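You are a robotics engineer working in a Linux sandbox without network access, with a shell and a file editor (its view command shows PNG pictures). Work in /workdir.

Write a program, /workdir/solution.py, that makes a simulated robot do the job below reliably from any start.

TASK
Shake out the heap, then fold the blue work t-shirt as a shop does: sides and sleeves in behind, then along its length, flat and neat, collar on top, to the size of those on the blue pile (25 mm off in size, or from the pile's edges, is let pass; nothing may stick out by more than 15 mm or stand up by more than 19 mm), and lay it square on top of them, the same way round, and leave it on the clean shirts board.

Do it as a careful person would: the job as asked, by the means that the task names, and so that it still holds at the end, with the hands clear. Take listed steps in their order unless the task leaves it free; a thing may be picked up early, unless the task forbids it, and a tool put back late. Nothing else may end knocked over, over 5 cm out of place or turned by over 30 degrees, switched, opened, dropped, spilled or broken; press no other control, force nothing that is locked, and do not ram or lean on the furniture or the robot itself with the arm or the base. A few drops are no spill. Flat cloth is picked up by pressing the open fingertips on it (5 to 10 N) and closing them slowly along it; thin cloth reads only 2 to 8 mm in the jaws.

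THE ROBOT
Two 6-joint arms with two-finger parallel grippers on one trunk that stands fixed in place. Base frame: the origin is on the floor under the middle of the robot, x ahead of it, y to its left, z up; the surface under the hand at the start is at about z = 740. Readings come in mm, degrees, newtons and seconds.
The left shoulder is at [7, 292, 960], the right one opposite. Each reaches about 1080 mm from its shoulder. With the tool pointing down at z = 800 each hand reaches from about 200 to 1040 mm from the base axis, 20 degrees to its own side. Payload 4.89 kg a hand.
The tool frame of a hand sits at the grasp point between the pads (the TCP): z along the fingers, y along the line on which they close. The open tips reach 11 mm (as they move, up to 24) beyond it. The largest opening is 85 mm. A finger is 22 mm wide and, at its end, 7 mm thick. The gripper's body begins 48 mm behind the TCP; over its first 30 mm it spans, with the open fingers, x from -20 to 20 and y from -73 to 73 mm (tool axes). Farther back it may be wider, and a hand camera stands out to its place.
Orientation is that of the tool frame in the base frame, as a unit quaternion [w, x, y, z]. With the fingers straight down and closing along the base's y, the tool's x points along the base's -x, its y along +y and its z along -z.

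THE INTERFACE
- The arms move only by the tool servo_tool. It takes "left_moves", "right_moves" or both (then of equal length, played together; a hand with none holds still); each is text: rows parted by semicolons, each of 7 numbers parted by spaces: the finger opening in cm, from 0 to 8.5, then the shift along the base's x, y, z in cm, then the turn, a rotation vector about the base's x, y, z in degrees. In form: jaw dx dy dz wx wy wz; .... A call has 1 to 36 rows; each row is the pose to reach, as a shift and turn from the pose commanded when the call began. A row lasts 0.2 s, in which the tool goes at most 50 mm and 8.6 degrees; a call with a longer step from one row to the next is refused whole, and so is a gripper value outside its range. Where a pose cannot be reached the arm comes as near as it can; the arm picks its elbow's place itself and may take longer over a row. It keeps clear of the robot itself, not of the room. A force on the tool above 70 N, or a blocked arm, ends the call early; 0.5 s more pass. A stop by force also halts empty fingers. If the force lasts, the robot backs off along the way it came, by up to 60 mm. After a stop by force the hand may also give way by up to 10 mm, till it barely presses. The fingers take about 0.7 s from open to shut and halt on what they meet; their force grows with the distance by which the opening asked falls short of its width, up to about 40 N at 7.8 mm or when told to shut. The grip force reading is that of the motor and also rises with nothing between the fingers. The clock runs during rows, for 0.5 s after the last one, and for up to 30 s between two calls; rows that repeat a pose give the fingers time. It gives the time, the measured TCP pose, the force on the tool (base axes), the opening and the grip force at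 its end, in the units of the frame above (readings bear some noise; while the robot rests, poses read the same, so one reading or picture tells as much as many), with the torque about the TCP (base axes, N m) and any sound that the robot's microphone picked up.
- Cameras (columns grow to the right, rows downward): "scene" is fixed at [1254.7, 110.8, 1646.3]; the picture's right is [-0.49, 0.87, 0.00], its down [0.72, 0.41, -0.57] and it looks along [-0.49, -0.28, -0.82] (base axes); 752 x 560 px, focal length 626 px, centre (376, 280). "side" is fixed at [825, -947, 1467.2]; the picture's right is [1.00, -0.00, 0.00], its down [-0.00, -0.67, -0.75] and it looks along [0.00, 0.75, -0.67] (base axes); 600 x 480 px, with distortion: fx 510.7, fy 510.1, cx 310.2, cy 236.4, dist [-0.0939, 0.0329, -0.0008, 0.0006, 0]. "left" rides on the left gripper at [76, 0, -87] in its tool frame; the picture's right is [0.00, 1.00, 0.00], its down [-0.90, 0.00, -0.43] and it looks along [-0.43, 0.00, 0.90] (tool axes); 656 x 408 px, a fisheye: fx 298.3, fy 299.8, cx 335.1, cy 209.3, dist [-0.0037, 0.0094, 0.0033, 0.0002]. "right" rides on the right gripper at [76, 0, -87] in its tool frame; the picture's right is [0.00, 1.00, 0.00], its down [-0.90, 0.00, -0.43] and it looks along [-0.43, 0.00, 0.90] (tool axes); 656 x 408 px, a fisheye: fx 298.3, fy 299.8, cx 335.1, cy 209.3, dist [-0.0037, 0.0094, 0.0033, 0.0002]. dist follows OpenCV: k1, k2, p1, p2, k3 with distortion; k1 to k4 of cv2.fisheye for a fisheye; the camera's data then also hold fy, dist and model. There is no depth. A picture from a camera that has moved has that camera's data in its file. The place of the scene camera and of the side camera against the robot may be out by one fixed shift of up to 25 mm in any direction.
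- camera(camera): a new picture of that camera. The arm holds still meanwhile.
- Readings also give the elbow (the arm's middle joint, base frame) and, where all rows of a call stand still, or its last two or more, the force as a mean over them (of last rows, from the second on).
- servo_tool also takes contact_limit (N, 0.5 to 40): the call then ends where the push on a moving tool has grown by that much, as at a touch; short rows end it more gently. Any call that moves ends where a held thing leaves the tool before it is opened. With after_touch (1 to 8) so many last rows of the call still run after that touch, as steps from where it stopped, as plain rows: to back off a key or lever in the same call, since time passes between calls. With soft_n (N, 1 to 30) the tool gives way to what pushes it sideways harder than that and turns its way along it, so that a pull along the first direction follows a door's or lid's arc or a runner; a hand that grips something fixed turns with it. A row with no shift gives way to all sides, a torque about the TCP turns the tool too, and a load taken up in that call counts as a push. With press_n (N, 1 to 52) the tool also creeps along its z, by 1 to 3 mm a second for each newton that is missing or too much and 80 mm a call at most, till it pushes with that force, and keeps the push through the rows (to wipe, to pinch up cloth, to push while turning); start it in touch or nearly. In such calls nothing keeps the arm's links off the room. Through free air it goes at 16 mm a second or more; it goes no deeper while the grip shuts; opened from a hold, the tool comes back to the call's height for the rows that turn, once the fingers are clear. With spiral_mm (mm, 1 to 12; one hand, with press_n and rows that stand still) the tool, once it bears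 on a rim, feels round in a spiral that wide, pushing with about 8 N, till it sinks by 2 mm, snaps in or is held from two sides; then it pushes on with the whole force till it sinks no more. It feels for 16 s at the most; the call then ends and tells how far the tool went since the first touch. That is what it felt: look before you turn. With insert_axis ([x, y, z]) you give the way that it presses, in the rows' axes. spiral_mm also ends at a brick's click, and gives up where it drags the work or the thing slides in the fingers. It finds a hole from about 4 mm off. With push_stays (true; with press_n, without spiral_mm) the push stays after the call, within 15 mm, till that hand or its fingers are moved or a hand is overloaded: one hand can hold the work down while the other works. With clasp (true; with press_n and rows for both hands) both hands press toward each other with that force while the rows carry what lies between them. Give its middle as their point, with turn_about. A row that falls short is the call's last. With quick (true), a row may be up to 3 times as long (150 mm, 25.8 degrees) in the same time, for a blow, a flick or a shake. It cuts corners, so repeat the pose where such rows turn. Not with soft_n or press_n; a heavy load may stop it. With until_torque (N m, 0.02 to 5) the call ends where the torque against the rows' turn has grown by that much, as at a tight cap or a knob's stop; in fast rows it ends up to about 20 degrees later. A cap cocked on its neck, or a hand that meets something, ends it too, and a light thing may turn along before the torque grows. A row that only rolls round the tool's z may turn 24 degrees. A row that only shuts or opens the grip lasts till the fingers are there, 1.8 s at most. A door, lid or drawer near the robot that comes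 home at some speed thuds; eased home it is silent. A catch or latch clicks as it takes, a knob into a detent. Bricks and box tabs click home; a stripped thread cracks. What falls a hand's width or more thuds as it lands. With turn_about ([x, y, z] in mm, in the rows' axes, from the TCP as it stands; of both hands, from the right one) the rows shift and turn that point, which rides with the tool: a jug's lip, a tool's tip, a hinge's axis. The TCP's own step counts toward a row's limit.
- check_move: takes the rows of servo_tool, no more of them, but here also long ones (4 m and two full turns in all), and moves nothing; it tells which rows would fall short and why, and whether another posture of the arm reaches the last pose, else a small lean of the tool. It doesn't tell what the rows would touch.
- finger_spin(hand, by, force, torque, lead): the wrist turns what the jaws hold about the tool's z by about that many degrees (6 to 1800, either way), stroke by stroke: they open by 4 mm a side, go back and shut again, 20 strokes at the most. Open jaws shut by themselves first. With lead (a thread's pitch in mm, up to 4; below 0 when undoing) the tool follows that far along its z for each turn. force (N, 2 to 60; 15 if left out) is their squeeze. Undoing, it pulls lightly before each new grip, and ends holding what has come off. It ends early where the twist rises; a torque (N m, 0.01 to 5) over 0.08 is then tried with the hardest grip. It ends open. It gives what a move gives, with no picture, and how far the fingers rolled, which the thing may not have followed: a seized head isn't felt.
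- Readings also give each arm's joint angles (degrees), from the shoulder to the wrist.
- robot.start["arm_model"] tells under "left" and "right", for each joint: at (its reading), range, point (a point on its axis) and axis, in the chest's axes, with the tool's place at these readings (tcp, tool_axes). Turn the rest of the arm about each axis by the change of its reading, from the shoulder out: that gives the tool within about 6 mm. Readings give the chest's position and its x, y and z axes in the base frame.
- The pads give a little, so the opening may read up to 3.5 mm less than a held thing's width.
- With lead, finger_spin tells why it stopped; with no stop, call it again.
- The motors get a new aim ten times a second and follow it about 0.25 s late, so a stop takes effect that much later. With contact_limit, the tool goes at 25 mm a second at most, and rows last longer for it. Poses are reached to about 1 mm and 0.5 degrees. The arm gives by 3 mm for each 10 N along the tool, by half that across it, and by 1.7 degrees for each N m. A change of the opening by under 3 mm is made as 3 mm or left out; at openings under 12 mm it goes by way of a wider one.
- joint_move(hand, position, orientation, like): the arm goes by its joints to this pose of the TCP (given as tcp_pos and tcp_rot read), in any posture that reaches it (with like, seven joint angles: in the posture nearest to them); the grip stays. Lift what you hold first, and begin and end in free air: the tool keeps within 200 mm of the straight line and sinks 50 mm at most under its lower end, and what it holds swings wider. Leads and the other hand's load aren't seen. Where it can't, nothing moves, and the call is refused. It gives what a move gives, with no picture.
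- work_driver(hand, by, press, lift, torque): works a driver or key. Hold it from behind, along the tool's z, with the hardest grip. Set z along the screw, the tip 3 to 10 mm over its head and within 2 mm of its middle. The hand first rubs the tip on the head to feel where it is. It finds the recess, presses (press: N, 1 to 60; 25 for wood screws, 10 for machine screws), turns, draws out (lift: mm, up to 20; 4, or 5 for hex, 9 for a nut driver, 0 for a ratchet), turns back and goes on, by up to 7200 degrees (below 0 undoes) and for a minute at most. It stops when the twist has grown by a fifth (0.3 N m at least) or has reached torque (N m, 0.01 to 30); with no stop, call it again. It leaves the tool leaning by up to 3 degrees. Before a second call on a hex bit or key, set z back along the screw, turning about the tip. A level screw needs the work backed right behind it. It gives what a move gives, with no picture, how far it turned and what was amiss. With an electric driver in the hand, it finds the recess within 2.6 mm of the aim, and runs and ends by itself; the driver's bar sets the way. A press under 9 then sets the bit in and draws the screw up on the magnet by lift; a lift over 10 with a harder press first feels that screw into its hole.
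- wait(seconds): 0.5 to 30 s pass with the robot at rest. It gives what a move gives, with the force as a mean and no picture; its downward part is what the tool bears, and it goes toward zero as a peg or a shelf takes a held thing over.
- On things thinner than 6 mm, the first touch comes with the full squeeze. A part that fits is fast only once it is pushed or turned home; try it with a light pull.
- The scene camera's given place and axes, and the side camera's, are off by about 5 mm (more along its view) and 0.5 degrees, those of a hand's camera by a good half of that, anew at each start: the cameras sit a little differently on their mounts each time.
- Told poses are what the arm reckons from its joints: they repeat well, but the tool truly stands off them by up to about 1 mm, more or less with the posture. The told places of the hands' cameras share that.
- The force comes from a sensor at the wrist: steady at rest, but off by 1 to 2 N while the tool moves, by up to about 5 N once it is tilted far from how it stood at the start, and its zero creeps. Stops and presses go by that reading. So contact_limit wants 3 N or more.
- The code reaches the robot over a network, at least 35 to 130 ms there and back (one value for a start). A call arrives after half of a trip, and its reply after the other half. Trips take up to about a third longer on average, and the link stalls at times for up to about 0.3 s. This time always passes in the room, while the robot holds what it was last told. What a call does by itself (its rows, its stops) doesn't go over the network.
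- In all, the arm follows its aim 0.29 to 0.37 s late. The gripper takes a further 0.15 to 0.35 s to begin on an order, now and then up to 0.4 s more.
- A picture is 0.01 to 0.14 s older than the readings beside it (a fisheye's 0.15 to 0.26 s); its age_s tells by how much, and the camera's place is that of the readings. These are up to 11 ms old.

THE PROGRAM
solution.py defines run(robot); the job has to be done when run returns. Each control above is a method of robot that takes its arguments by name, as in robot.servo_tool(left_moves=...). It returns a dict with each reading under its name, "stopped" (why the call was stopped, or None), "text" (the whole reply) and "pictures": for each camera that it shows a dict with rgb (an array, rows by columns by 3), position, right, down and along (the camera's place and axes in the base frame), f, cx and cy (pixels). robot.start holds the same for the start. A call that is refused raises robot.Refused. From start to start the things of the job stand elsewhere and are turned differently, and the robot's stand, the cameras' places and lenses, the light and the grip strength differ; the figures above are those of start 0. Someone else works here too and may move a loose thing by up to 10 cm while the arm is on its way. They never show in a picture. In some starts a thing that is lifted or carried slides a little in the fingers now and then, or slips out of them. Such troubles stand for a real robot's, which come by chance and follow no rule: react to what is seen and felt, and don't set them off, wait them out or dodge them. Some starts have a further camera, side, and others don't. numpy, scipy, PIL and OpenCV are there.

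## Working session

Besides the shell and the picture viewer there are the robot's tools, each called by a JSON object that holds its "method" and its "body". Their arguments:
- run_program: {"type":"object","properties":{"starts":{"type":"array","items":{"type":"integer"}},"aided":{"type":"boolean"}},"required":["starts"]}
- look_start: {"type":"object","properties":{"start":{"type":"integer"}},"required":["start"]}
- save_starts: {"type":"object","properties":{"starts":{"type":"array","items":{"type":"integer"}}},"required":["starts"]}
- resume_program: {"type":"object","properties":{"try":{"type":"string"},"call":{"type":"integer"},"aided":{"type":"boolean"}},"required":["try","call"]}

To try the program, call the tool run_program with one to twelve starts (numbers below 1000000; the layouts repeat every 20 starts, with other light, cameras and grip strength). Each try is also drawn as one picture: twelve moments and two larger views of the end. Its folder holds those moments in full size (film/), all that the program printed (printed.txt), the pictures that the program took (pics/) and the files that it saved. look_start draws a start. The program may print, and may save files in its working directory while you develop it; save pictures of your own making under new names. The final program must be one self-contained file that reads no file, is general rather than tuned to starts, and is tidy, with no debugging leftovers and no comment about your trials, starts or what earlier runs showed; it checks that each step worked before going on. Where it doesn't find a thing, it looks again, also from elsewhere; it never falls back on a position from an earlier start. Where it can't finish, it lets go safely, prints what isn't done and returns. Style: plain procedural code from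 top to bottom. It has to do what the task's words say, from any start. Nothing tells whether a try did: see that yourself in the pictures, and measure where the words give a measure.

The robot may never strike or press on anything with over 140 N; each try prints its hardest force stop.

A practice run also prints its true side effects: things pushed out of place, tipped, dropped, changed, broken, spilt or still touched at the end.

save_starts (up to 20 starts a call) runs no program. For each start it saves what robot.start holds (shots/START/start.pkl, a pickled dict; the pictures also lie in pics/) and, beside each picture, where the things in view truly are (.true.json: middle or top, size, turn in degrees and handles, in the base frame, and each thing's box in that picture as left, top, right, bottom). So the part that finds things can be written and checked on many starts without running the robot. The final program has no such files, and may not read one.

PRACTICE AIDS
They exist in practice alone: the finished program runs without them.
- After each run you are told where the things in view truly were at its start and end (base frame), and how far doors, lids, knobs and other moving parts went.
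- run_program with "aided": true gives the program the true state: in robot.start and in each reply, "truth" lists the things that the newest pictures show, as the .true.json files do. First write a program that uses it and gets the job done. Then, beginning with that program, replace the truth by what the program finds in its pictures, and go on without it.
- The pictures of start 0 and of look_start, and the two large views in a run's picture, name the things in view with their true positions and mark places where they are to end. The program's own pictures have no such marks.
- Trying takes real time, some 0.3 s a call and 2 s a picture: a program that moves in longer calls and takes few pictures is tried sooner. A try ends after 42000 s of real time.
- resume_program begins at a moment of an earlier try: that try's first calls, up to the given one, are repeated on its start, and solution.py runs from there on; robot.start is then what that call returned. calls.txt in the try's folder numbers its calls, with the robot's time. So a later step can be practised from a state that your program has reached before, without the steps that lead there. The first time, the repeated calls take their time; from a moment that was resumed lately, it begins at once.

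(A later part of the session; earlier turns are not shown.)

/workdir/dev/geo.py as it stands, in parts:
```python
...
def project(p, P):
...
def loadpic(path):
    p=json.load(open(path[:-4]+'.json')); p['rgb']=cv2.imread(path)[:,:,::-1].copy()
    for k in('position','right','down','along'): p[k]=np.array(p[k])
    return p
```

View /workdir/v/a.png

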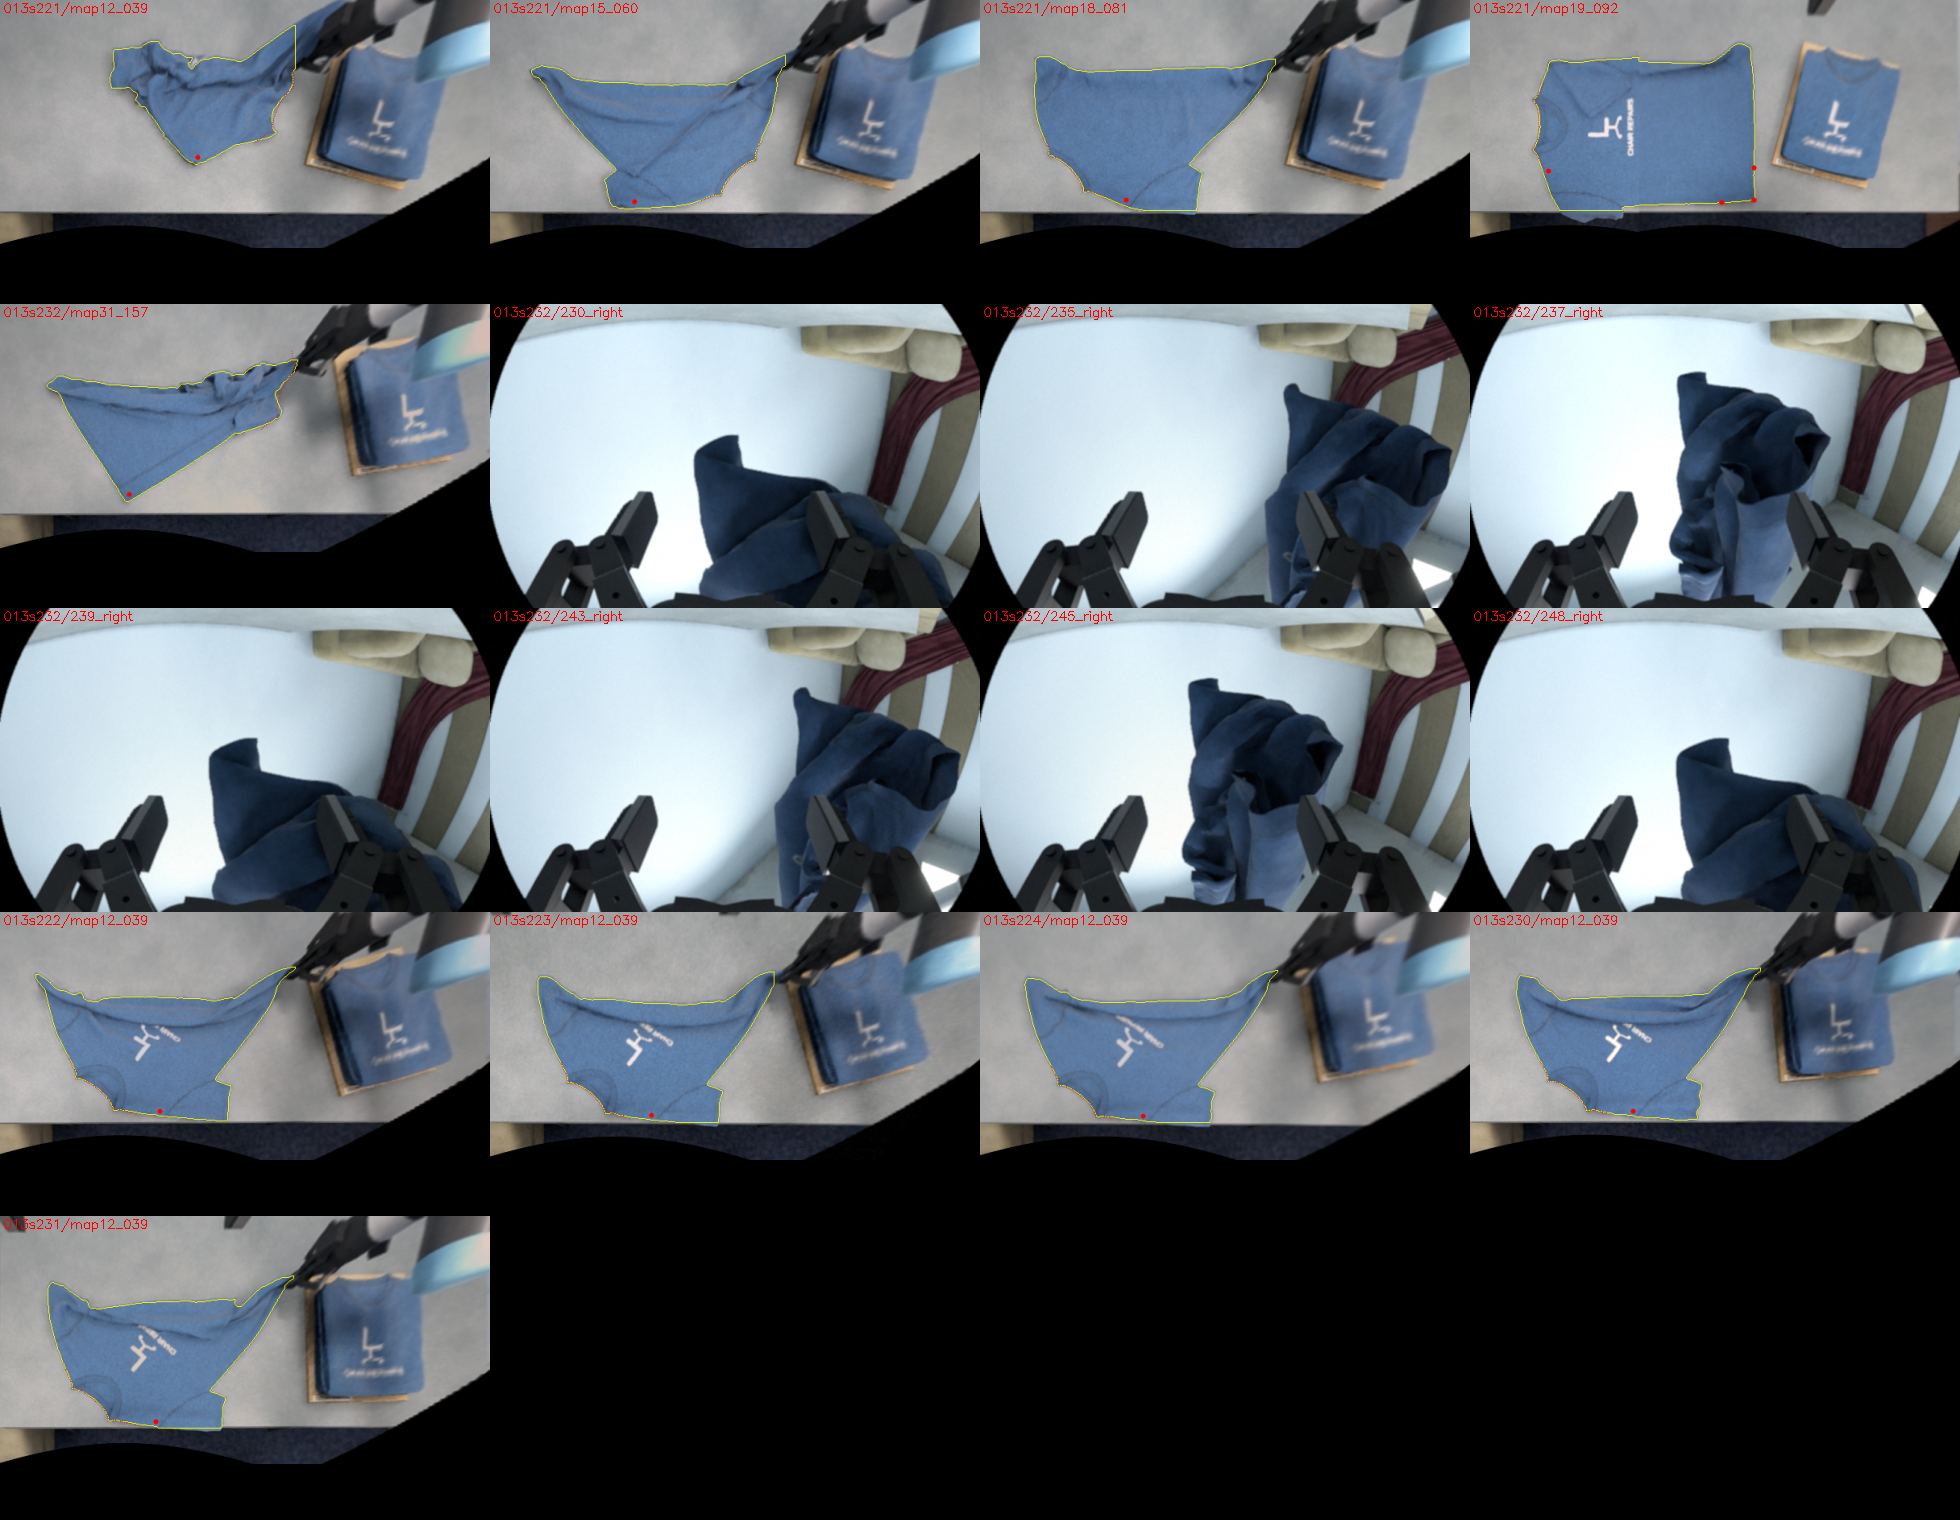

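```bash
cd /workdir; for s in 220 221 223 224 231; do echo "== $s"; sed -n '/fold_onto_pile>pinch  /,$p' runs/013_start$s/log.txt | grep -v photo | grep '  T \|fold_onto_pile\|contact_limit.*6\|shift_board {.contact' | uniq | cut -c1-200; done
python3 - <<'E'
import sys,glob; sys.path.insert(0,'/workdir/dev'); from geo import *
for s in (220,226,224,231):
  for h in ('left','right'):
    out=[]
    for f in sorted(glob.glob(f'/workdir/runs/013_start{s}/pics/*_{h}.png')):
        p=loadpic(f)
        if p['along'][2]<-.6 and p['position'][2]>1000:
            uv,ok=project(p,[(1180,y,740) for y in range(-200,300,25)]); v=[p['rgb'][int(b),int(a)] for (a,b),o in zip(uv,ok) if o and 0<a<655 and 0<b<230]
            if len(v)>5: out.append(np.median(v,0).astype(int).tolist())
    print(s,h,out[:12])
E
```

```text
== 220
151 [ 9377s t=315.1] fold_onto_pile>pinch  l:[877,330,4,-7,-8,1] F[0.3,-0.4,2.5] w2.0 g41 r:[656,360,7,11,21,4] F[0.8,0.8,3.4] w2.4 g41
         T [[679,67,755],[797,68,742],[755,552,741],[849,576,756],[808,698,742]] 0.49 780.0
154 [ 9435s t=318.4] fold_onto_pile>move  l:[836,31,109,-9,-6,1] F[-0.4,0.3,-0.6] w2.0 g41 r:[613,66,109,10,9,14] F[-0.2,1.7,-0.3] w2.4 g41
         T [[680,64,754],[795,65,742],[717,236,741],[812,256,757],[777,379,742]] 0.28 867.0
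157 [ 9491s t=321.1] fold_onto_pile>move  l:[815,-129,108,-10,5,-5] F[-0.3,0.6,-0.1] w2.0 g41 r:[592,-89,108,9,5,14] F[0.2,1.9,0.5] w2.4 g41
         T [[682,39,751],[785,36,745],[700,95,748],[796,108,759],[761,228,742]] 0.28 863.0
160 [ 9568s t=324.3] fold_onto_pile>move  l:[779,-371,64,-11,29,-31] F[0.8,1.9,1.6] w2.0 g41 r:[559,-328,65,8,2,14] F[-0.2,1.3,0.9] w2.4 g41
         T [[680,-78,795],[783,-104,798],[680,-121,804],[776,-115,813],[743,6,786]] 0.3 822.0
165 [ 9621s t=326.7] fold_onto_pile>let_go  l:[758,-349,97,-11,29,-32] F[0.6,0.3,0.6] w30.0 g0 r:[558,-339,108,8,2,14] F[-0.2,1.1,0.8] w30.4 g0
166 [ 9630s t=328.6] fold_onto_pile>move  l:[759,-349,167,-11,29,-32] F[1.0,0.1,0.3] w30.0 g0 r:[558,-340,177,8,2,14] F[-0.3,1.8,0.3] w30.4 g0
         T [[680,-78,795],[783,-104,798],[680,-120,804],[776,-115,814],[743,6,786]] 0.3 826.0
179 [ 9693s t=343.7] extra {'contact_limit': 6} l:[608,450,440,0,20,0] F[0.7,0.0,-0.1] w85.3 g0 r:[554,-287,51,-8,0,0] F[-1.2,0.1,3.3] w60.3 g1 stopped in row 2 (right hand): the force on the tool cha
         T [[680,-78,795],[783,-104,798],[680,-120,804],[776,-115,814],[743,6,786]] 0.3 826.0
183 [ 9751s t=348.4] extra {'contact_limit': 6} l:[607,450,440,0,20,0] F[0.7,0.2,-0.1] w85.3 g0 r:[788,-320,52,-8,0,0] F[-0.3,0.9,3.3] w60.3 g1 stopped in row 2 (right hand): the force on the tool cha
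         T [[680,-78,795],[783,-104,798],[680,-120,804],[776,-115,814],[743,6,786]] 0.3 823.0
187 [ 9813s t=352.9] extra {'contact_limit': 6} l:[607,450,440,0,20,0] F[0.4,-0.3,0.3] w85.3 g0 r:[806,-190,54,-8,0,0] F[0.2,1.2,3.7] w60.3 g1 stopped in row 2 (right hand): the force on the tool chan
         T [[680,-78,795],[783,-104,798],[680,-120,804],[776,-115,813],[745,6,787]] 0.3 821.0
191 [ 9870s t=358.5] extra {'contact_limit': 6} l:[607,450,440,0,20,0] F[0.3,0.1,0.0] w85.3 g0 r:[573,-158,51,-8,0,0] F[-0.9,1.2,3.7] w60.3 g0 stopped in row 2 (right hand): the force on the tool chan
         T [[679,-78,795],[783,-104,797],[680,-120,804],[775,-115,812],[743,5,787]] 0.3 821.0
206 [ 9912s t=373.2] bring_board>shift_board {'contact_limit': 8} l:[678,59,3,-98,3,-17] F[-0.7,0.0,0.8] w0.0 g32 r:[616,-381,2,82,1,8] F[-0.5,1.3,0.2] w0.0 g33
211 [ 9990s t=386.9] bring_board>shift_board {'contact_limit': 8} l:[615,-194,5,-30,27,-4] F[1.0,0.4,0.2] w0.0 g32 r:[922,-371,2,150,-7,4] F[0.3,0.6,0.2] w0.0 g32
         T [[1016,-332,795],[1037,-437,797],[978,-351,804],[1024,-435,813],[1120,-354,787]] 0.31 821.0
== 221
145 [ 8966s t=308.1] fold_onto_pile>pinch  l:[890,343,4,-7,-8,1] F[0.1,1.1,2.9] w2.3 g26 r:[677,372,7,11,29,6] F[0.5,0.3,4.2] w5.5 g3
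         T [[705,71,742],[713,112,742],[746,580,741],[853,568,759],[804,713,742]] 0.49 778.0
148 [ 9119s t=314.6] fold_onto_pile>move  l:[808,-365,65,-9,37,-38] F[0.0,0.2,6.4] w2.0 g26 r:[590,-331,61,10,1,14] F[1.2,2.4,0.2] w2.7 g26
         T [[695,-51,790],[711,-76,794],[681,-108,802],[791,-142,818],[753,17,795]] 0.29 833.0
151 [ 9205s t=317.8] fold_onto_pile>let_go  l:[783,-339,88,-9,37,-39] F[0.5,-3.3,2.7] w30.0 g0 r:[589,-342,105,10,1,14] F[0.0,1.7,0.0] w29.6 g0
152 [ 9226s t=318.9] fold_onto_pile>move  l:[784,-339,159,-9,36,-38] F[-0.2,-3.3,3.3] w30.0 g0 r:[588,-342,175,10,1,14] F[-0.2,0.7,-0.6] w29.6 g0
         T [[695,-51,790],[711,-75,793],[681,-108,802],[791,-141,819],[753,17,795]] 0.29 834.0
165 [ 9256s t=334.7] bring_board>shift_board {'contact_limit': 8} l:[665,65,2,-96,-1,-8] F[0.8,-0.5,0.6] w0.0 g20 r:[618,-376,3,84,1,8] F[0.2,0.9,0.3] w0.0 g18
170 [ 9339s t=346.9] bring_board>shift_board {'contact_limit': 8} l:[618,-194,3,-30,17,-4] F[-0.1,-0.1,1.6] w0.0 g22 r:[925,-371,3,150,-7,4] F[0.0,1.4,-0.1] w0.0 g18
175 [ 9462s t=360.2] bring_board>shift_board {'contact_limit': 8} l:[735,-164,2,-91,1,-10] F[0.0,0.2,1.6] w0.0 g21 r:[727,-517,2,89,0,8] F[0.1,0.8,-0.4] w0.0 g18
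         T [[1001,-358,790],[975,-373,793],[945,-341,802],[906,-449,819],[1065,-420,795]] 0.29 834.0
== 223
107 [ 7199s t=228.7] fold_onto_pile>pinch  l:[879,345,4,-8,-8,1] F[1.6,0.7,6.3] w7.2 g5 r:[682,373,8,11,31,6] F[2.9,0.7,9.6] w5.3 g3
         T [[720,81,742],[737,120,742],[753,569,741],[856,561,756],[795,708,748]] 0.48 781.0
110 [ 7502s t=235.1] fold_onto_pile>move  l:[779,-367,73,-11,28,-31] F[-1.0,0.6,0.7] w3.4 g33 r:[577,-327,71,8,1,14] F[0.5,0.6,0.6] w3.0 g33
         T [[711,-80,792],[739,-106,794],[681,-132,797],[782,-158,812],[739,-2,801]] 0.28 837.0
113 [ 7613s t=237.3] fold_onto_pile>let_go  l:[759,-345,107,-11,28,-31] F[-0.5,-0.6,-0.3] w30.4 g0 r:[577,-339,114,8,1,14] F[0.2,-0.3,0.2] w30.0 g0
114 [ 7647s t=238.4] fold_onto_pile>move  l:[759,-345,177,-11,28,-31] F[-0.4,-0.4,-0.6] w30.4 g0 r:[577,-338,184,8,1,14] F[0.3,0.7,-0.2] w30.0 g0
         T [[710,-80,792],[739,-105,794],[681,-131,796],[782,-157,812],[739,-2,801]] 0.29 842.0
127 [ 7755s t=253.6] extra {'contact_limit': 6} l:[610,450,441,0,20,0] F[-0.8,-0.5,1.0] w84.7 g0 r:[560,-287,48,-8,0,0] F[-0.5,0.8,3.6] w60.4 g1 stopped in row 2 (right hand): the force on the tool ch
         T [[711,-80,792],[739,-105,794],[681,-131,796],[782,-157,812],[739,-2,801]] 0.29 842.0
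131 [ 7890s t=259.2] extra {'contact_limit': 6} l:[610,450,441,0,20,0] F[-0.6,-0.7,-0.1] w84.7 g0 r:[794,-320,51,-8,0,0] F[-0.9,0.5,2.8] w60.4 g0 stopped in row 2 (right hand): the force on the tool c
         T [[711,-80,792],[739,-105,794],[681,-131,796],[783,-157,811],[740,-2,800]] 0.29 839.0
135 [ 7996s t=264.1] extra {'contact_limit': 6} l:[610,450,440,0,20,0] F[-0.9,-0.7,0.0] w84.7 g0 r:[812,-192,53,-8,0,0] F[-1.0,0.2,3.4] w60.4 g0 stopped in row 2 (right hand): the force on the tool ch
         T [[711,-80,792],[739,-105,794],[681,-131,796],[784,-157,808],[743,-4,798]] 0.29 840.0
139 [ 8091s t=269.6] extra {'contact_limit': 6} l:[610,450,440,0,20,0] F[-0.3,-0.5,0.1] w84.7 g0 r:[578,-158,48,-8,0,0] F[-1.5,0.4,2.6] w60.4 g1 stopped in row 2 (right hand): the force on the tool ch
         T [[711,-80,792],[739,-105,794],[681,-131,796],[784,-157,808],[743,-5,799]] 0.29 840.0
154 [ 8159s t=285.5] bring_board>shift_board {'contact_limit': 8} l:[681,60,4,-98,2,-16] F[-0.3,-0.2,-0.3] w0.0 g22 r:[618,-379,4,82,1,8] F[-0.2,0.1,0.4] w0.0 g27 stopped in row 2 (left hand): the for
159 [ 8315s t=298.0] bring_board>shift_board {'contact_limit': 8} l:[618,-194,3,-30,12,-4] F[-0.4,0.1,1.1] w0.0 g21 r:[925,-371,2,150,-7,4] F[-0.6,-0.5,-0.4] w0.0 g27
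         T [[991,-313,792],[981,-350,794],[932,-310,796],[954,-413,809],[1073,-308,799]] 0.29 839.0
== 224
107 [ 6732s t=210.3] fold_onto_pile>pinch  l:[886,330,4,-6,-8,1] F[0.7,0.0,3.4] w4.4 g43 r:[671,355,10,12,22,5] F[-1.2,0.5,2.1] w2.4 g45
         T [[726,51,749],[758,62,742],[737,550,741],[869,567,750],[800,689,742]] 0.48 768.0
         T [[726,51,749],[758,62,742],[737,550,741],[869,567,750],[800,689,742]] 0.48 767.0
110 [ 6821s t=213.6] fold_onto_pile>move  l:[850,29,74,-8,-5,0] F[-0.1,0.6,0.2] w4.4 g43 r:[634,59,74,11,9,14] F[-0.2,0.6,-0.9] w2.4 g45
         T [[728,48,747],[754,57,742],[701,252,741],[838,259,749],[772,383,742]] 0.28 831.0
113 [ 6911s t=216.4] fold_onto_pile>move  l:[831,-131,120,-9,8,-7] F[0.4,0.8,-0.2] w4.0 g43 r:[615,-96,120,10,5,14] F[-0.5,0.4,0.0] w2.4 g45
         T [[726,35,745],[745,41,741],[681,92,757],[819,88,755],[755,211,742]] 0.27 873.0
116 [ 7041s t=219.2] fold_onto_pile>move  l:[802,-368,77,-10,35,-37] F[1.5,1.3,0.3] w4.0 g43 r:[588,-331,76,9,2,14] F[-0.1,1.1,0.2] w2.4 g44
         T [[730,-83,795],[750,-102,803],[670,-122,801],[810,-134,808],[752,-7,790]] 0.28 830.0
121 [ 7140s t=221.4] fold_onto_pile>let_go  l:[778,-344,105,-10,35,-37] F[2.8,-0.8,-0.6] w30.0 g0 r:[586,-342,120,9,1,14] F[-0.3,0.7,-0.6] w30.4 g0
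122 [ 7157s t=222.5] fold_onto_pile>move  l:[778,-344,174,-10,35,-37] F[2.3,-0.6,-0.8] w30.0 g0 r:[586,-342,190,9,1,14] F[-0.1,-0.1,-0.3] w30.4 g0
         T [[730,-83,795],[750,-102,803],[670,-122,801],[810,-133,808],[752,-7,790]] 0.29 826.0
135 [ 7209s t=239.9] bring_board>shift_board {'contact_limit': 8} l:[672,59,3,-97,-1,-9] F[1.0,0.1,0.1] w0.0 g36 r:[618,-381,2,83,1,8] F[-0.6,-0.2,-0.2] w0.0 g32
140 [ 7398s t=252.6] bring_board>shift_board {'contact_limit': 8} l:[617,-193,5,-30,27,-4] F[-0.5,0.7,2.7] w0.0 g36 r:[925,-371,2,150,-7,4] F[-0.9,-0.6,-0.2] w0.0 g32
         T [[1026,-368,795],[1016,-395,802],[968,-328,801],[1010,-462,808],[1105,-360,790]] 0.29 826.0
== 231
107 [ 6916s t=216.3] fold_onto_pile>pinch  l:[883,334,3,-9,-8,2] F[0.5,0.6,1.7] w3.6 g35 r:[648,371,6,10,24,4] F[2.1,-0.8,4.2] w4.3 g31
         T [[698,76,742],[723,93,742],[746,558,741],[849,557,752],[801,702,748]] 0.5 780.0
110 [ 7171s t=223.1] fold_onto_pile>move  l:[773,-377,71,-12,28,-32] F[0.3,-1.1,4.5] w3.6 g34 r:[535,-326,71,7,2,14] F[1.2,0.0,0.7] w4.0 g30
         T [[684,-77,792],[719,-97,796],[655,-143,798],[754,-158,811],[725,-6,790]] 0.3 840.0
113 [ 7266s t=225.9] fold_onto_pile>let_go  l:[753,-355,104,-12,29,-32] F[0.5,-2.1,3.8] w29.7 g0 r:[533,-337,114,7,2,14] F[0.8,-0.1,0.4] w30.0 g0
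114 [ 7276s t=227.1] fold_onto_pile>move  l:[752,-355,174,-12,29,-32] F[0.4,-2.0,4.1] w29.7 g0 r:[533,-337,185,7,2,14] F[0.3,-0.4,0.7] w30.0 g0
         T [[684,-77,792],[719,-97,796],[655,-143,798],[754,-157,811],[725,-6,790]] 0.3 842.0
127 [ 7353s t=241.6] bring_board>shift_board {'contact_limit': 8} l:[684,53,41,-99,4,-23] F[0.1,-1.3,2.0] w0.0 g28 r:[613,-386,40,81,1,8] F[0.5,-0.5,0.3] w0.0 g25 stopped in row 1 (right hand): the fo
         T [[684,-77,792],[720,-97,796],[656,-143,798],[755,-157,810],[726,-5,785]] 0.3 841.0
132 [ 7437s t=251.4] bring_board>shift_board {'contact_limit': 8} l:[692,47,4,-100,5,-24] F[-0.4,-0.8,3.7] w0.0 g20 r:[615,-391,3,80,2,8] F[0.4,-0.1,0.9] w0.0 g28
137 [ 7690s t=264.6] bring_board>shift_board {'contact_limit': 8} l:[613,-194,3,-30,9,-4] F[0.1,-0.5,1.3] w0.0 g20 r:[919,-370,3,150,-7,4] F[0.2,-0.3,0.1] w0.0 g28
         T [[967,-322,792],[956,-361,796],[897,-309,798],[905,-409,810],[1048,-346,787]] 0.3 841.0
220 left []
220 right [[160, 167, 164], [165, 172, 170], [170, 176, 174], [170, 179, 178], [166, 172, 172], [165, 172, 170], [156, 164, 162], [140, 147, 148], [152, 160, 158]]
226 left []
226 right []
224 left []
224 right [[193, 194, 193], [200, 202, 200], [186, 188, 186], [215, 218, 217], [206, 208, 207], [205, 209, 207]]
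231 left []
231 right [[174, 193, 205], [186, 207, 220], [175, 194, 206], [192, 213, 227], [165, 185, 197], [172, 192, 203], [170, 190, 202]]
```

```bash
cd /workdir; ls; ls dev sim runs | head -100; sed -n 1,330p dev/prog.py
```

```text
dev
pics
runs
shots
sim
solution.py
start0
v
dev:
c1.py
c2.py
dbg.py
e1.py
e2.py
e3.py
e4.py
geo.py
kin.py
lib0.py
lib1.py
mk.sh
mock.py
mont.py
prog.py
prog_011.py
rm.py
stereo.py
story.py
tops.py
x7.py
x8.py
x9.py

runs:
002_start0
003_start1
003_start2
003_start3
003_start4
004_start2
004_start5
005_start8
006_start0
006_start1
006_start10
006_start11
006_start2
006_start3
006_start4
006_start5
006_start6
006_start7
006_start8
006_start9
007_start100
007_start103
007_start104
007_start109
007_start112
007_start113
007_start114
007_start115
007_start116
007_start117
007_start118
007_start119
008_start100
008_start109
008_start112
008_start114
009_start100
009_start109
009_start112
009_start114
009_start120
009_start129
009_start132
009_start134
010_start109
010_start113
010_start132
011_start100
011_start103
011_start104
011_start109
011_start112
011_start113
011_start114
011_start115
011_start116
011_start117
011_start118
011_start119
012_start200
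012_start201
012_start203
012_start207
012_start208
012_start209
012_start212
012_start213
012_start214
012_start215
012_start216
012_start218
013_start220
013_start221
013_start222
"""Shake out a heaped t-shirt, fold it as a shop does and lay it on the folded pile.

Lengths are in mm and angles in degrees, all in the base frame.
"""
from types import SimpleNamespace

import cv2
import numpy as np
from scipy import ndimage
from scipy.optimize import least_squares
from scipy.spatial.transform import Rotation

HANDS = ("left", "right")
SIDE = {"left": 1, "right": -1}
OTHER = {"left": "right", "right": "left"}
X, Y, Z = np.eye(3)
TABLE = 740.0

# The arms: first joint, reach of upper arm and forearm, fingertips beyond the TCP.
BASE = {hand: np.array([60.0, 420.0 * SIDE[hand], 960.0]) for hand in HANDS}
REACH = 805.0
TIP = 24.0
DOWN = np.diag([-1.0, 1.0, -1.0])

# The cut of the shirt, as (across from its middle, down from the collar).
OUTLINE = np.array([(0, 13), (25, 11.5), (45, 8), (60, 4), (75, -5), (90, 8), (110, 18), (210, 62)])
NECK, HALF_HEM, SHIRT_LENGTH = 150.0, 237.0, 688.0
COLLAR_TIPS = 14.0     # too thin to show in a folded shirt's outline
BOARD = np.array([300.0, 390.0])

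# With its sides folded in, the shirt is to lie in a lane with this heading from hem to collar,
# the fold across it at this y: both hands then reach all the way from there to the pile.
LANE_YAW, FOLD_Y = 83.0, 350.0
TAPER = 30.0           # the hem is folded narrower, so that it stays hidden under the chest

# Pictures are redrawn as maps of the table with this grid.
CELL = 2.5
CORNER = np.array([480.0, -760.0])
GRID = (CORNER + CELL * np.moveaxis(np.mgrid[:308, :608], 0, -1)).astype(np.float32)

PINCH = 36.0      # opening from which flat cloth is pinched; half of it ends up in the jaws

S = SimpleNamespace()   # the robot, its last reply and what has been measured so far


class Setback(Exception):
    """A step did not work out."""


# ---------------------------------------------------------------- geometry

def vec(*values):
    return np.array(values, float)


def unit(v):
    return v / max(np.linalg.norm(v), 1e-9)


def heading(angle):
    return vec(np.cos(np.radians(angle)), np.sin(np.radians(angle)))


def azimuth(v):
    return np.degrees(np.arctan2(v[1], v[0]))


def wrap(angle):
    return (angle + 180) % 360 - 180


def left_of(v):
    return vec(-v[1], v[0])


def turn(x, y, z):
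    return cv2.Rodrigues(np.radians(vec(x, y, z)))[0]


# ---------------------------------------------------------------- arms

def spot(x, y, height, az=0.0, lean=(0, 0), jaw=0.0):
    """A waypoint: the fingertips' place and height over the table, the heading across the
    jaws, the tool's lean towards x and y, and the opening."""
    return vec(x, y, height, az, lean[0], lean[1], jaw)


def changed(base, shift=(0, 0, 0), jaw=None):
    return np.r_[base[:3] + shift, base[3:6], base[6] if jaw is None else jaw]


def stretch(hand, tcp, axes):
    """How far upper arm and forearm have to reach for this tool pose."""
    z = axes[:, 2]
    wrist = tcp - 242 * z - BASE[hand]
    offset = np.degrees(np.arcsin(134 / max(np.hypot(wrist[0], wrist[1]), 135)))
    out = heading(azimuth(wrist) + SIDE[hand] * offset)
    wrist = wrist - 100 * unit(vec(-z[2] * out[0], -z[2] * out[1], z[:2] @ out))
    return np.hypot(wrist[:2] @ out, wrist[2])


def leaning_pose(way, lean):
    axes = turn(lean[1], -lean[0], 0) @ turn(0, 0, way[3]) @ DOWN
    return way[:3] + TABLE * Z - TIP * axes[:, 2], axes


def needed_lean(hand, way, towards, most):
    """The least further lean in this direction with which the hand reaches the waypoint."""
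    def reaches(angle):
        return stretch(hand, *leaning_pose(way, way[4:6] + angle * towards)) < REACH
    if reaches(0):
        return 0.0
    low, high = 0.0, most
    if not reaches(high):
        raise Setback(f"a place is out of the {hand} hand's reach")
    while high - low > 0.3:
        middle = (low + high) / 2
        low, high = (low, middle) if reaches(middle) else (middle, high)
    return high


def tool_pose(hand, way):
    outward = unit(way[:2] - BASE[hand][:2])
    most = np.interp(way[2], (0, 300, 900), (50, 80, 115)) - way[4:6] @ outward
    return leaning_pose(way, way[4:6] + needed_lean(hand, way, outward, max(most, 0)) * outward)


def measured(hand):
    w, x, y, z = S.last[hand + "_tcp_rot"]
    return vec(*S.last[hand + "_tcp_pos"]), Rotation.from_quat([x, y, z, w]).as_matrix()


def here(hand):
    """The waypoint at which the hand stands."""
    tcp, axes = measured(hand)
    tips = tcp + TIP * axes[:, 2] - TABLE * Z
    lean = np.degrees(np.arccos(np.clip(-axes[2, 2], -1, 1))) * unit(axes[:2, 2])
    az = azimuth(-(turn(-lean[1], lean[0], 0) @ axes)[:, 0])
    outward = azimuth(tips - BASE[hand])
    return spot(*tips, outward + wrap(az - outward), lean, S.jaw[hand])


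def send(rows, **options):
    """Play rows of (opening, shift, turn) for one hand or both."""
    moves = {hand + "_moves": "; ".join(
        " ".join(f"{value:.3f}" for value in (row[0] / 10, *row[1:4] / 10, *row[4:]))
        for row in np.array(rows[hand], float)) for hand in rows}
    try:
        S.last = S.robot.servo_tool(**moves, **options)
    except S.robot.Refused as refusal:
        note("REFUSED", refusal)  # DBG
        S.last = {**S.robot.wait(seconds=0.5), "stopped": "refused"}
    for hand in rows:
        S.jaw[hand] = rows[hand][-1][0]
    log(options)  # DBG
    stop = S.last["stopped"] or ""
    if "limit" in stop or "blocked" in stop:
        raise Setback("a hand met something hard")


def sample(paths, step):
    """Tool poses along the hands' paths, a row apart, and the leg that each belongs to."""
    spin = 8.3 if step <= 48 else min(24.0, step / 4)
    poses = {hand: [(*measured(hand), S.jaw[hand])] for hand in paths}
    start = {hand: here(hand) for hand in paths}
    legs = [0]
    for leg in range(max(map(len, paths.values()))):
        goal = {hand: path[min(leg, len(path) - 1)] for hand, path in paths.items()}
        span = max(max(np.linalg.norm((goal[hand] - start[hand])[:3]) / step,
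                       np.linalg.norm((goal[hand] - start[hand])[3:6]) / spin) for hand in paths)
        count = max(1, int(np.ceil(span)))
        for share in np.arange(1, count + 1) / count:
            aim = {hand: tool_pose(hand, start[hand] + share * (goal[hand] - start[hand]))
                   for hand in paths}
            jump = {hand: (aim[hand][0] - poses[hand][-1][0], np.degrees(
                cv2.Rodrigues(aim[hand][1] @ poses[hand][-1][1].T)[0].ravel())) for hand in paths}
            parts = max(1, *(int(np.ceil(max(np.linalg.norm(shift) / (49 if step <= 48 else 140),
                                             np.linalg.norm(angle) / (8.5 if step <= 48 else 25))))
                             for shift, angle in jump.values()))
            for hand, (shift, angle) in jump.items():
                tcp, axes, _ = poses[hand][-1]
                poses[hand] += [(tcp + shift * k / parts, turn(*angle * k / parts) @ axes,
                                 goal[hand][6]) for k in range(1, parts + 1)]
            legs += [leg] * parts
        start = goal
    return poses, legs


def move(step=45.0, rest=0, **paths):
    """Take the hands through their waypoints together, at `step` mm a row at most."""
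    for _ in range(5):
        poses, legs = sample(paths, step)
        whole = len(legs) <= 37
        rows = {}
        for hand, ((tcp0, axes0, _), *ahead) in poses.items():
            ahead = (ahead + ahead[-1:] * rest)[:36]
            turns = Rotation.from_matrix([axes @ axes0.T for _, axes, _ in ahead])
            rows[hand] = [(jaw, *tcp - tcp0, *angle) for (tcp, _, jaw), angle
                          in zip(ahead, turns.as_rotvec(degrees=True))]
        send(rows, **({"quick": True} if step > 48 else {}))
        off = sum(np.linalg.norm(vec(*(pose[0] for pose in poses[hand])) - measured(hand)[0], axis=1)
                  for hand in paths)
        if whole and off[-1] < 25 and not S.last["stopped"]:
            return
        leg = legs[min(int(off[:37].argmin()) + 1, len(legs) - 1)]
        paths = {hand: path[min(leg, len(path) - 1):] for hand, path in paths.items()}
    raise Setback("an arm did not get to its place")


def work_jaws(hands, openings, **options):
    """Step the fingers through these openings; the hair of a shift keeps each row short."""
    send({hand: [(opening, *(0.3 * (k % 2 - 0.5) * 2 * measured(hand)[1][:, 0]), 0, 0, 0)
                 for k, opening in enumerate(openings)] for hand in hands}, **options)


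def holds(hand):
    return S.jaw[hand] == 0 and S.last[hand + "_width"] > 0.8


def check_hold(*hands):
    for hand in hands:
        if not holds(hand):
            raise Setback(f"the {hand} hand lost the cloth")


def shake(hands, depth):
    send({hand: [(0, 0, 0, -depth * low, 0, 0, 0) for low in (1, 0, 1, 0, 0, 0)] for hand in hands},
         quick=True)
    check_hold(*hands)


def let_go(*hands, opening=40.0, back=45.0):
    """Open the fingers and draw them straight out of the cloth."""
    send({hand: [(opening, 0, 0, 0, 0, 0, 0)] + [(opening, *-back * share * measured(hand)[1][:, 2], 0, 0, 0)
                                                  for share in (0.25, 0.6, 1)] for hand in hands})


def pinch_spot(hand, opening, place, az, tilt=0.0):
    """Both fingertips just over the cloth; the tool may only tilt across the jaws."""
    across = heading(az) * np.sign(heading(az) @ (place - BASE[hand][:2]))
    way = spot(*place, 4 - 0.0011 * opening ** 2, az, tilt * across, opening)
    tilt += needed_lean(hand, changed(way, 20 * Z), across, 36 - tilt)
    return spot(*place, way[2] + 11 * abs(np.sin(np.radians(tilt))), az, tilt * across, opening)


def pinch(opening=PINCH, force=7, **grips):
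    """Pinch flat cloth off the table; each grip is a place and the heading of the ridge."""
    down = {hand: pinch_spot(hand, opening, *grip) for hand, grip in grips.items()}
    move(70, **{hand: [changed(way, up * Z) for up in (80, 30, 8, 0)] for hand, way in down.items()})
    for _ in range(2):
        work_jaws(down, [opening] + list(np.linspace(opening, 0, 7)), press_n=force)
        send({hand: [(0, 0, 0, 0.7 * k, 0, 0, 0) for k in range(1, 6)] for hand in down})
        down = {hand: way for hand, way in down.items() if not holds(hand)}
        if not down:
            return
        move(**{hand: [changed(way, 15 * Z, jaw=0), changed(way, 16 * Z), changed(way, 17 * Z),
                       changed(way, 18 * Z), way] for hand, way in down.items()})
    raise Setback("the fingers did not catch the cloth")


# ---------------------------------------------------------------- seeing

def redraw(picture, points):
    """The colours that a hand camera's picture has at these points of the room."""
    frame = np.array([picture["right"], picture["down"], picture["along"]], np.float32)
    x, y, z = np.moveaxis((np.float32(points) - np.float32(picture["position"])) @ frame.T, -1, 0)
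    radius = np.hypot(x, y) + 1e-6
    angle = np.arctan2(radius, z)
    scale = angle * np.polyval(np.float32([*picture["dist"][::-1], 1]), angle * angle) / radius
    columns, rows = picture["cx"] + picture["f"] * x * scale, picture["cy"] + picture["fy"] * y * scale
    return np.float32(cv2.remap(np.ascontiguousarray(picture["rgb"]), np.float32(columns),
                                np.float32(rows), cv2.INTER_LINEAR))


def relative(rgb):
    """Colours taken relative to the plain table or wall behind things."""
    some = rgb[::4, ::4].reshape(-1, 3)
    some = some[(some.min(axis=1) > 70) & (np.ptp(some, axis=1) < 0.25 * some.max(axis=1))]
    if len(some) < 100:
        raise Setback("a camera's view is blocked")
    return rgb / np.median(some, axis=0)


def colours(picture, height=0.0):
    """A picture as a map of the level plane at this height over the table."""
    return relative(redraw(picture, np.dstack([GRID, np.full(GRID.shape[:2], TABLE + height, np.float32)])))


def photo(hand):
    reply = S.robot.camera(camera=hand)
    log("photo " + hand, reply)  # DBG
    return {**reply["pictures"][hand], "position": vec(*reply["pictures"][hand]["position"])}


def blueness(tone):
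    return (tone[..., 2] - tone[..., 0]) / (tone[..., 2] + tone[..., 0] + 0.1)


def cloth_in(tone):
    """Where the blue cloth is; the arms' light blue caps are brighter than it."""
    blue = blueness(tone) > 0.135
    caps = cv2.morphologyEx(np.uint8((blueness(tone) > 0.2) & (tone[..., 1] > 1.05)),
                            cv2.MORPH_OPEN, np.ones((5, 5), np.uint8))
    return blue & (cv2.dilate(caps, np.ones((15, 15), np.uint8)) == 0) & (tone[..., 2] > 0.2)


def patches(mask, least=4000.0):
    """The mask's connected patches with their holes filled, largest first."""
    mask = cv2.morphologyEx(np.uint8(mask), cv2.MORPH_OPEN, np.ones((3, 3), np.uint8))
    rims = cv2.findContours(mask, cv2.RETR_EXTERNAL, cv2.CHAIN_APPROX_NONE)[0]
    rims = sorted((rim for rim in rims if cv2.contourArea(rim) * CELL ** 2 > least),
                  key=cv2.contourArea, reverse=True)
    return [cv2.drawContours(np.zeros_like(mask), [rim], 0, 1, -1) > 0 for rim in rims]


def rim_of(patch):
    rim = max(cv2.findContours(np.uint8(patch), cv2.RETR_EXTERNAL, cv2.CHAIN_APPROX_NONE)[0], key=len)
    return CORNER + CELL * rim[:, 0, ::-1]


def depth_map(patch):
    """How far inside the patch each cell lies; below zero outside."""
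    inside, outside = (cv2.distanceTransform(np.uint8(part), cv2.DIST_L2, 5) for part in (patch, ~patch))
    return CELL * np.where(patch, inside - 0.5, 0.5 - outside)


def read(values, points):
    cells = np.moveaxis((np.asarray(points) - CORNER) / CELL, -1, 0)
    return ndimage.map_coordinates(values, cells, order=1, mode="nearest")
```

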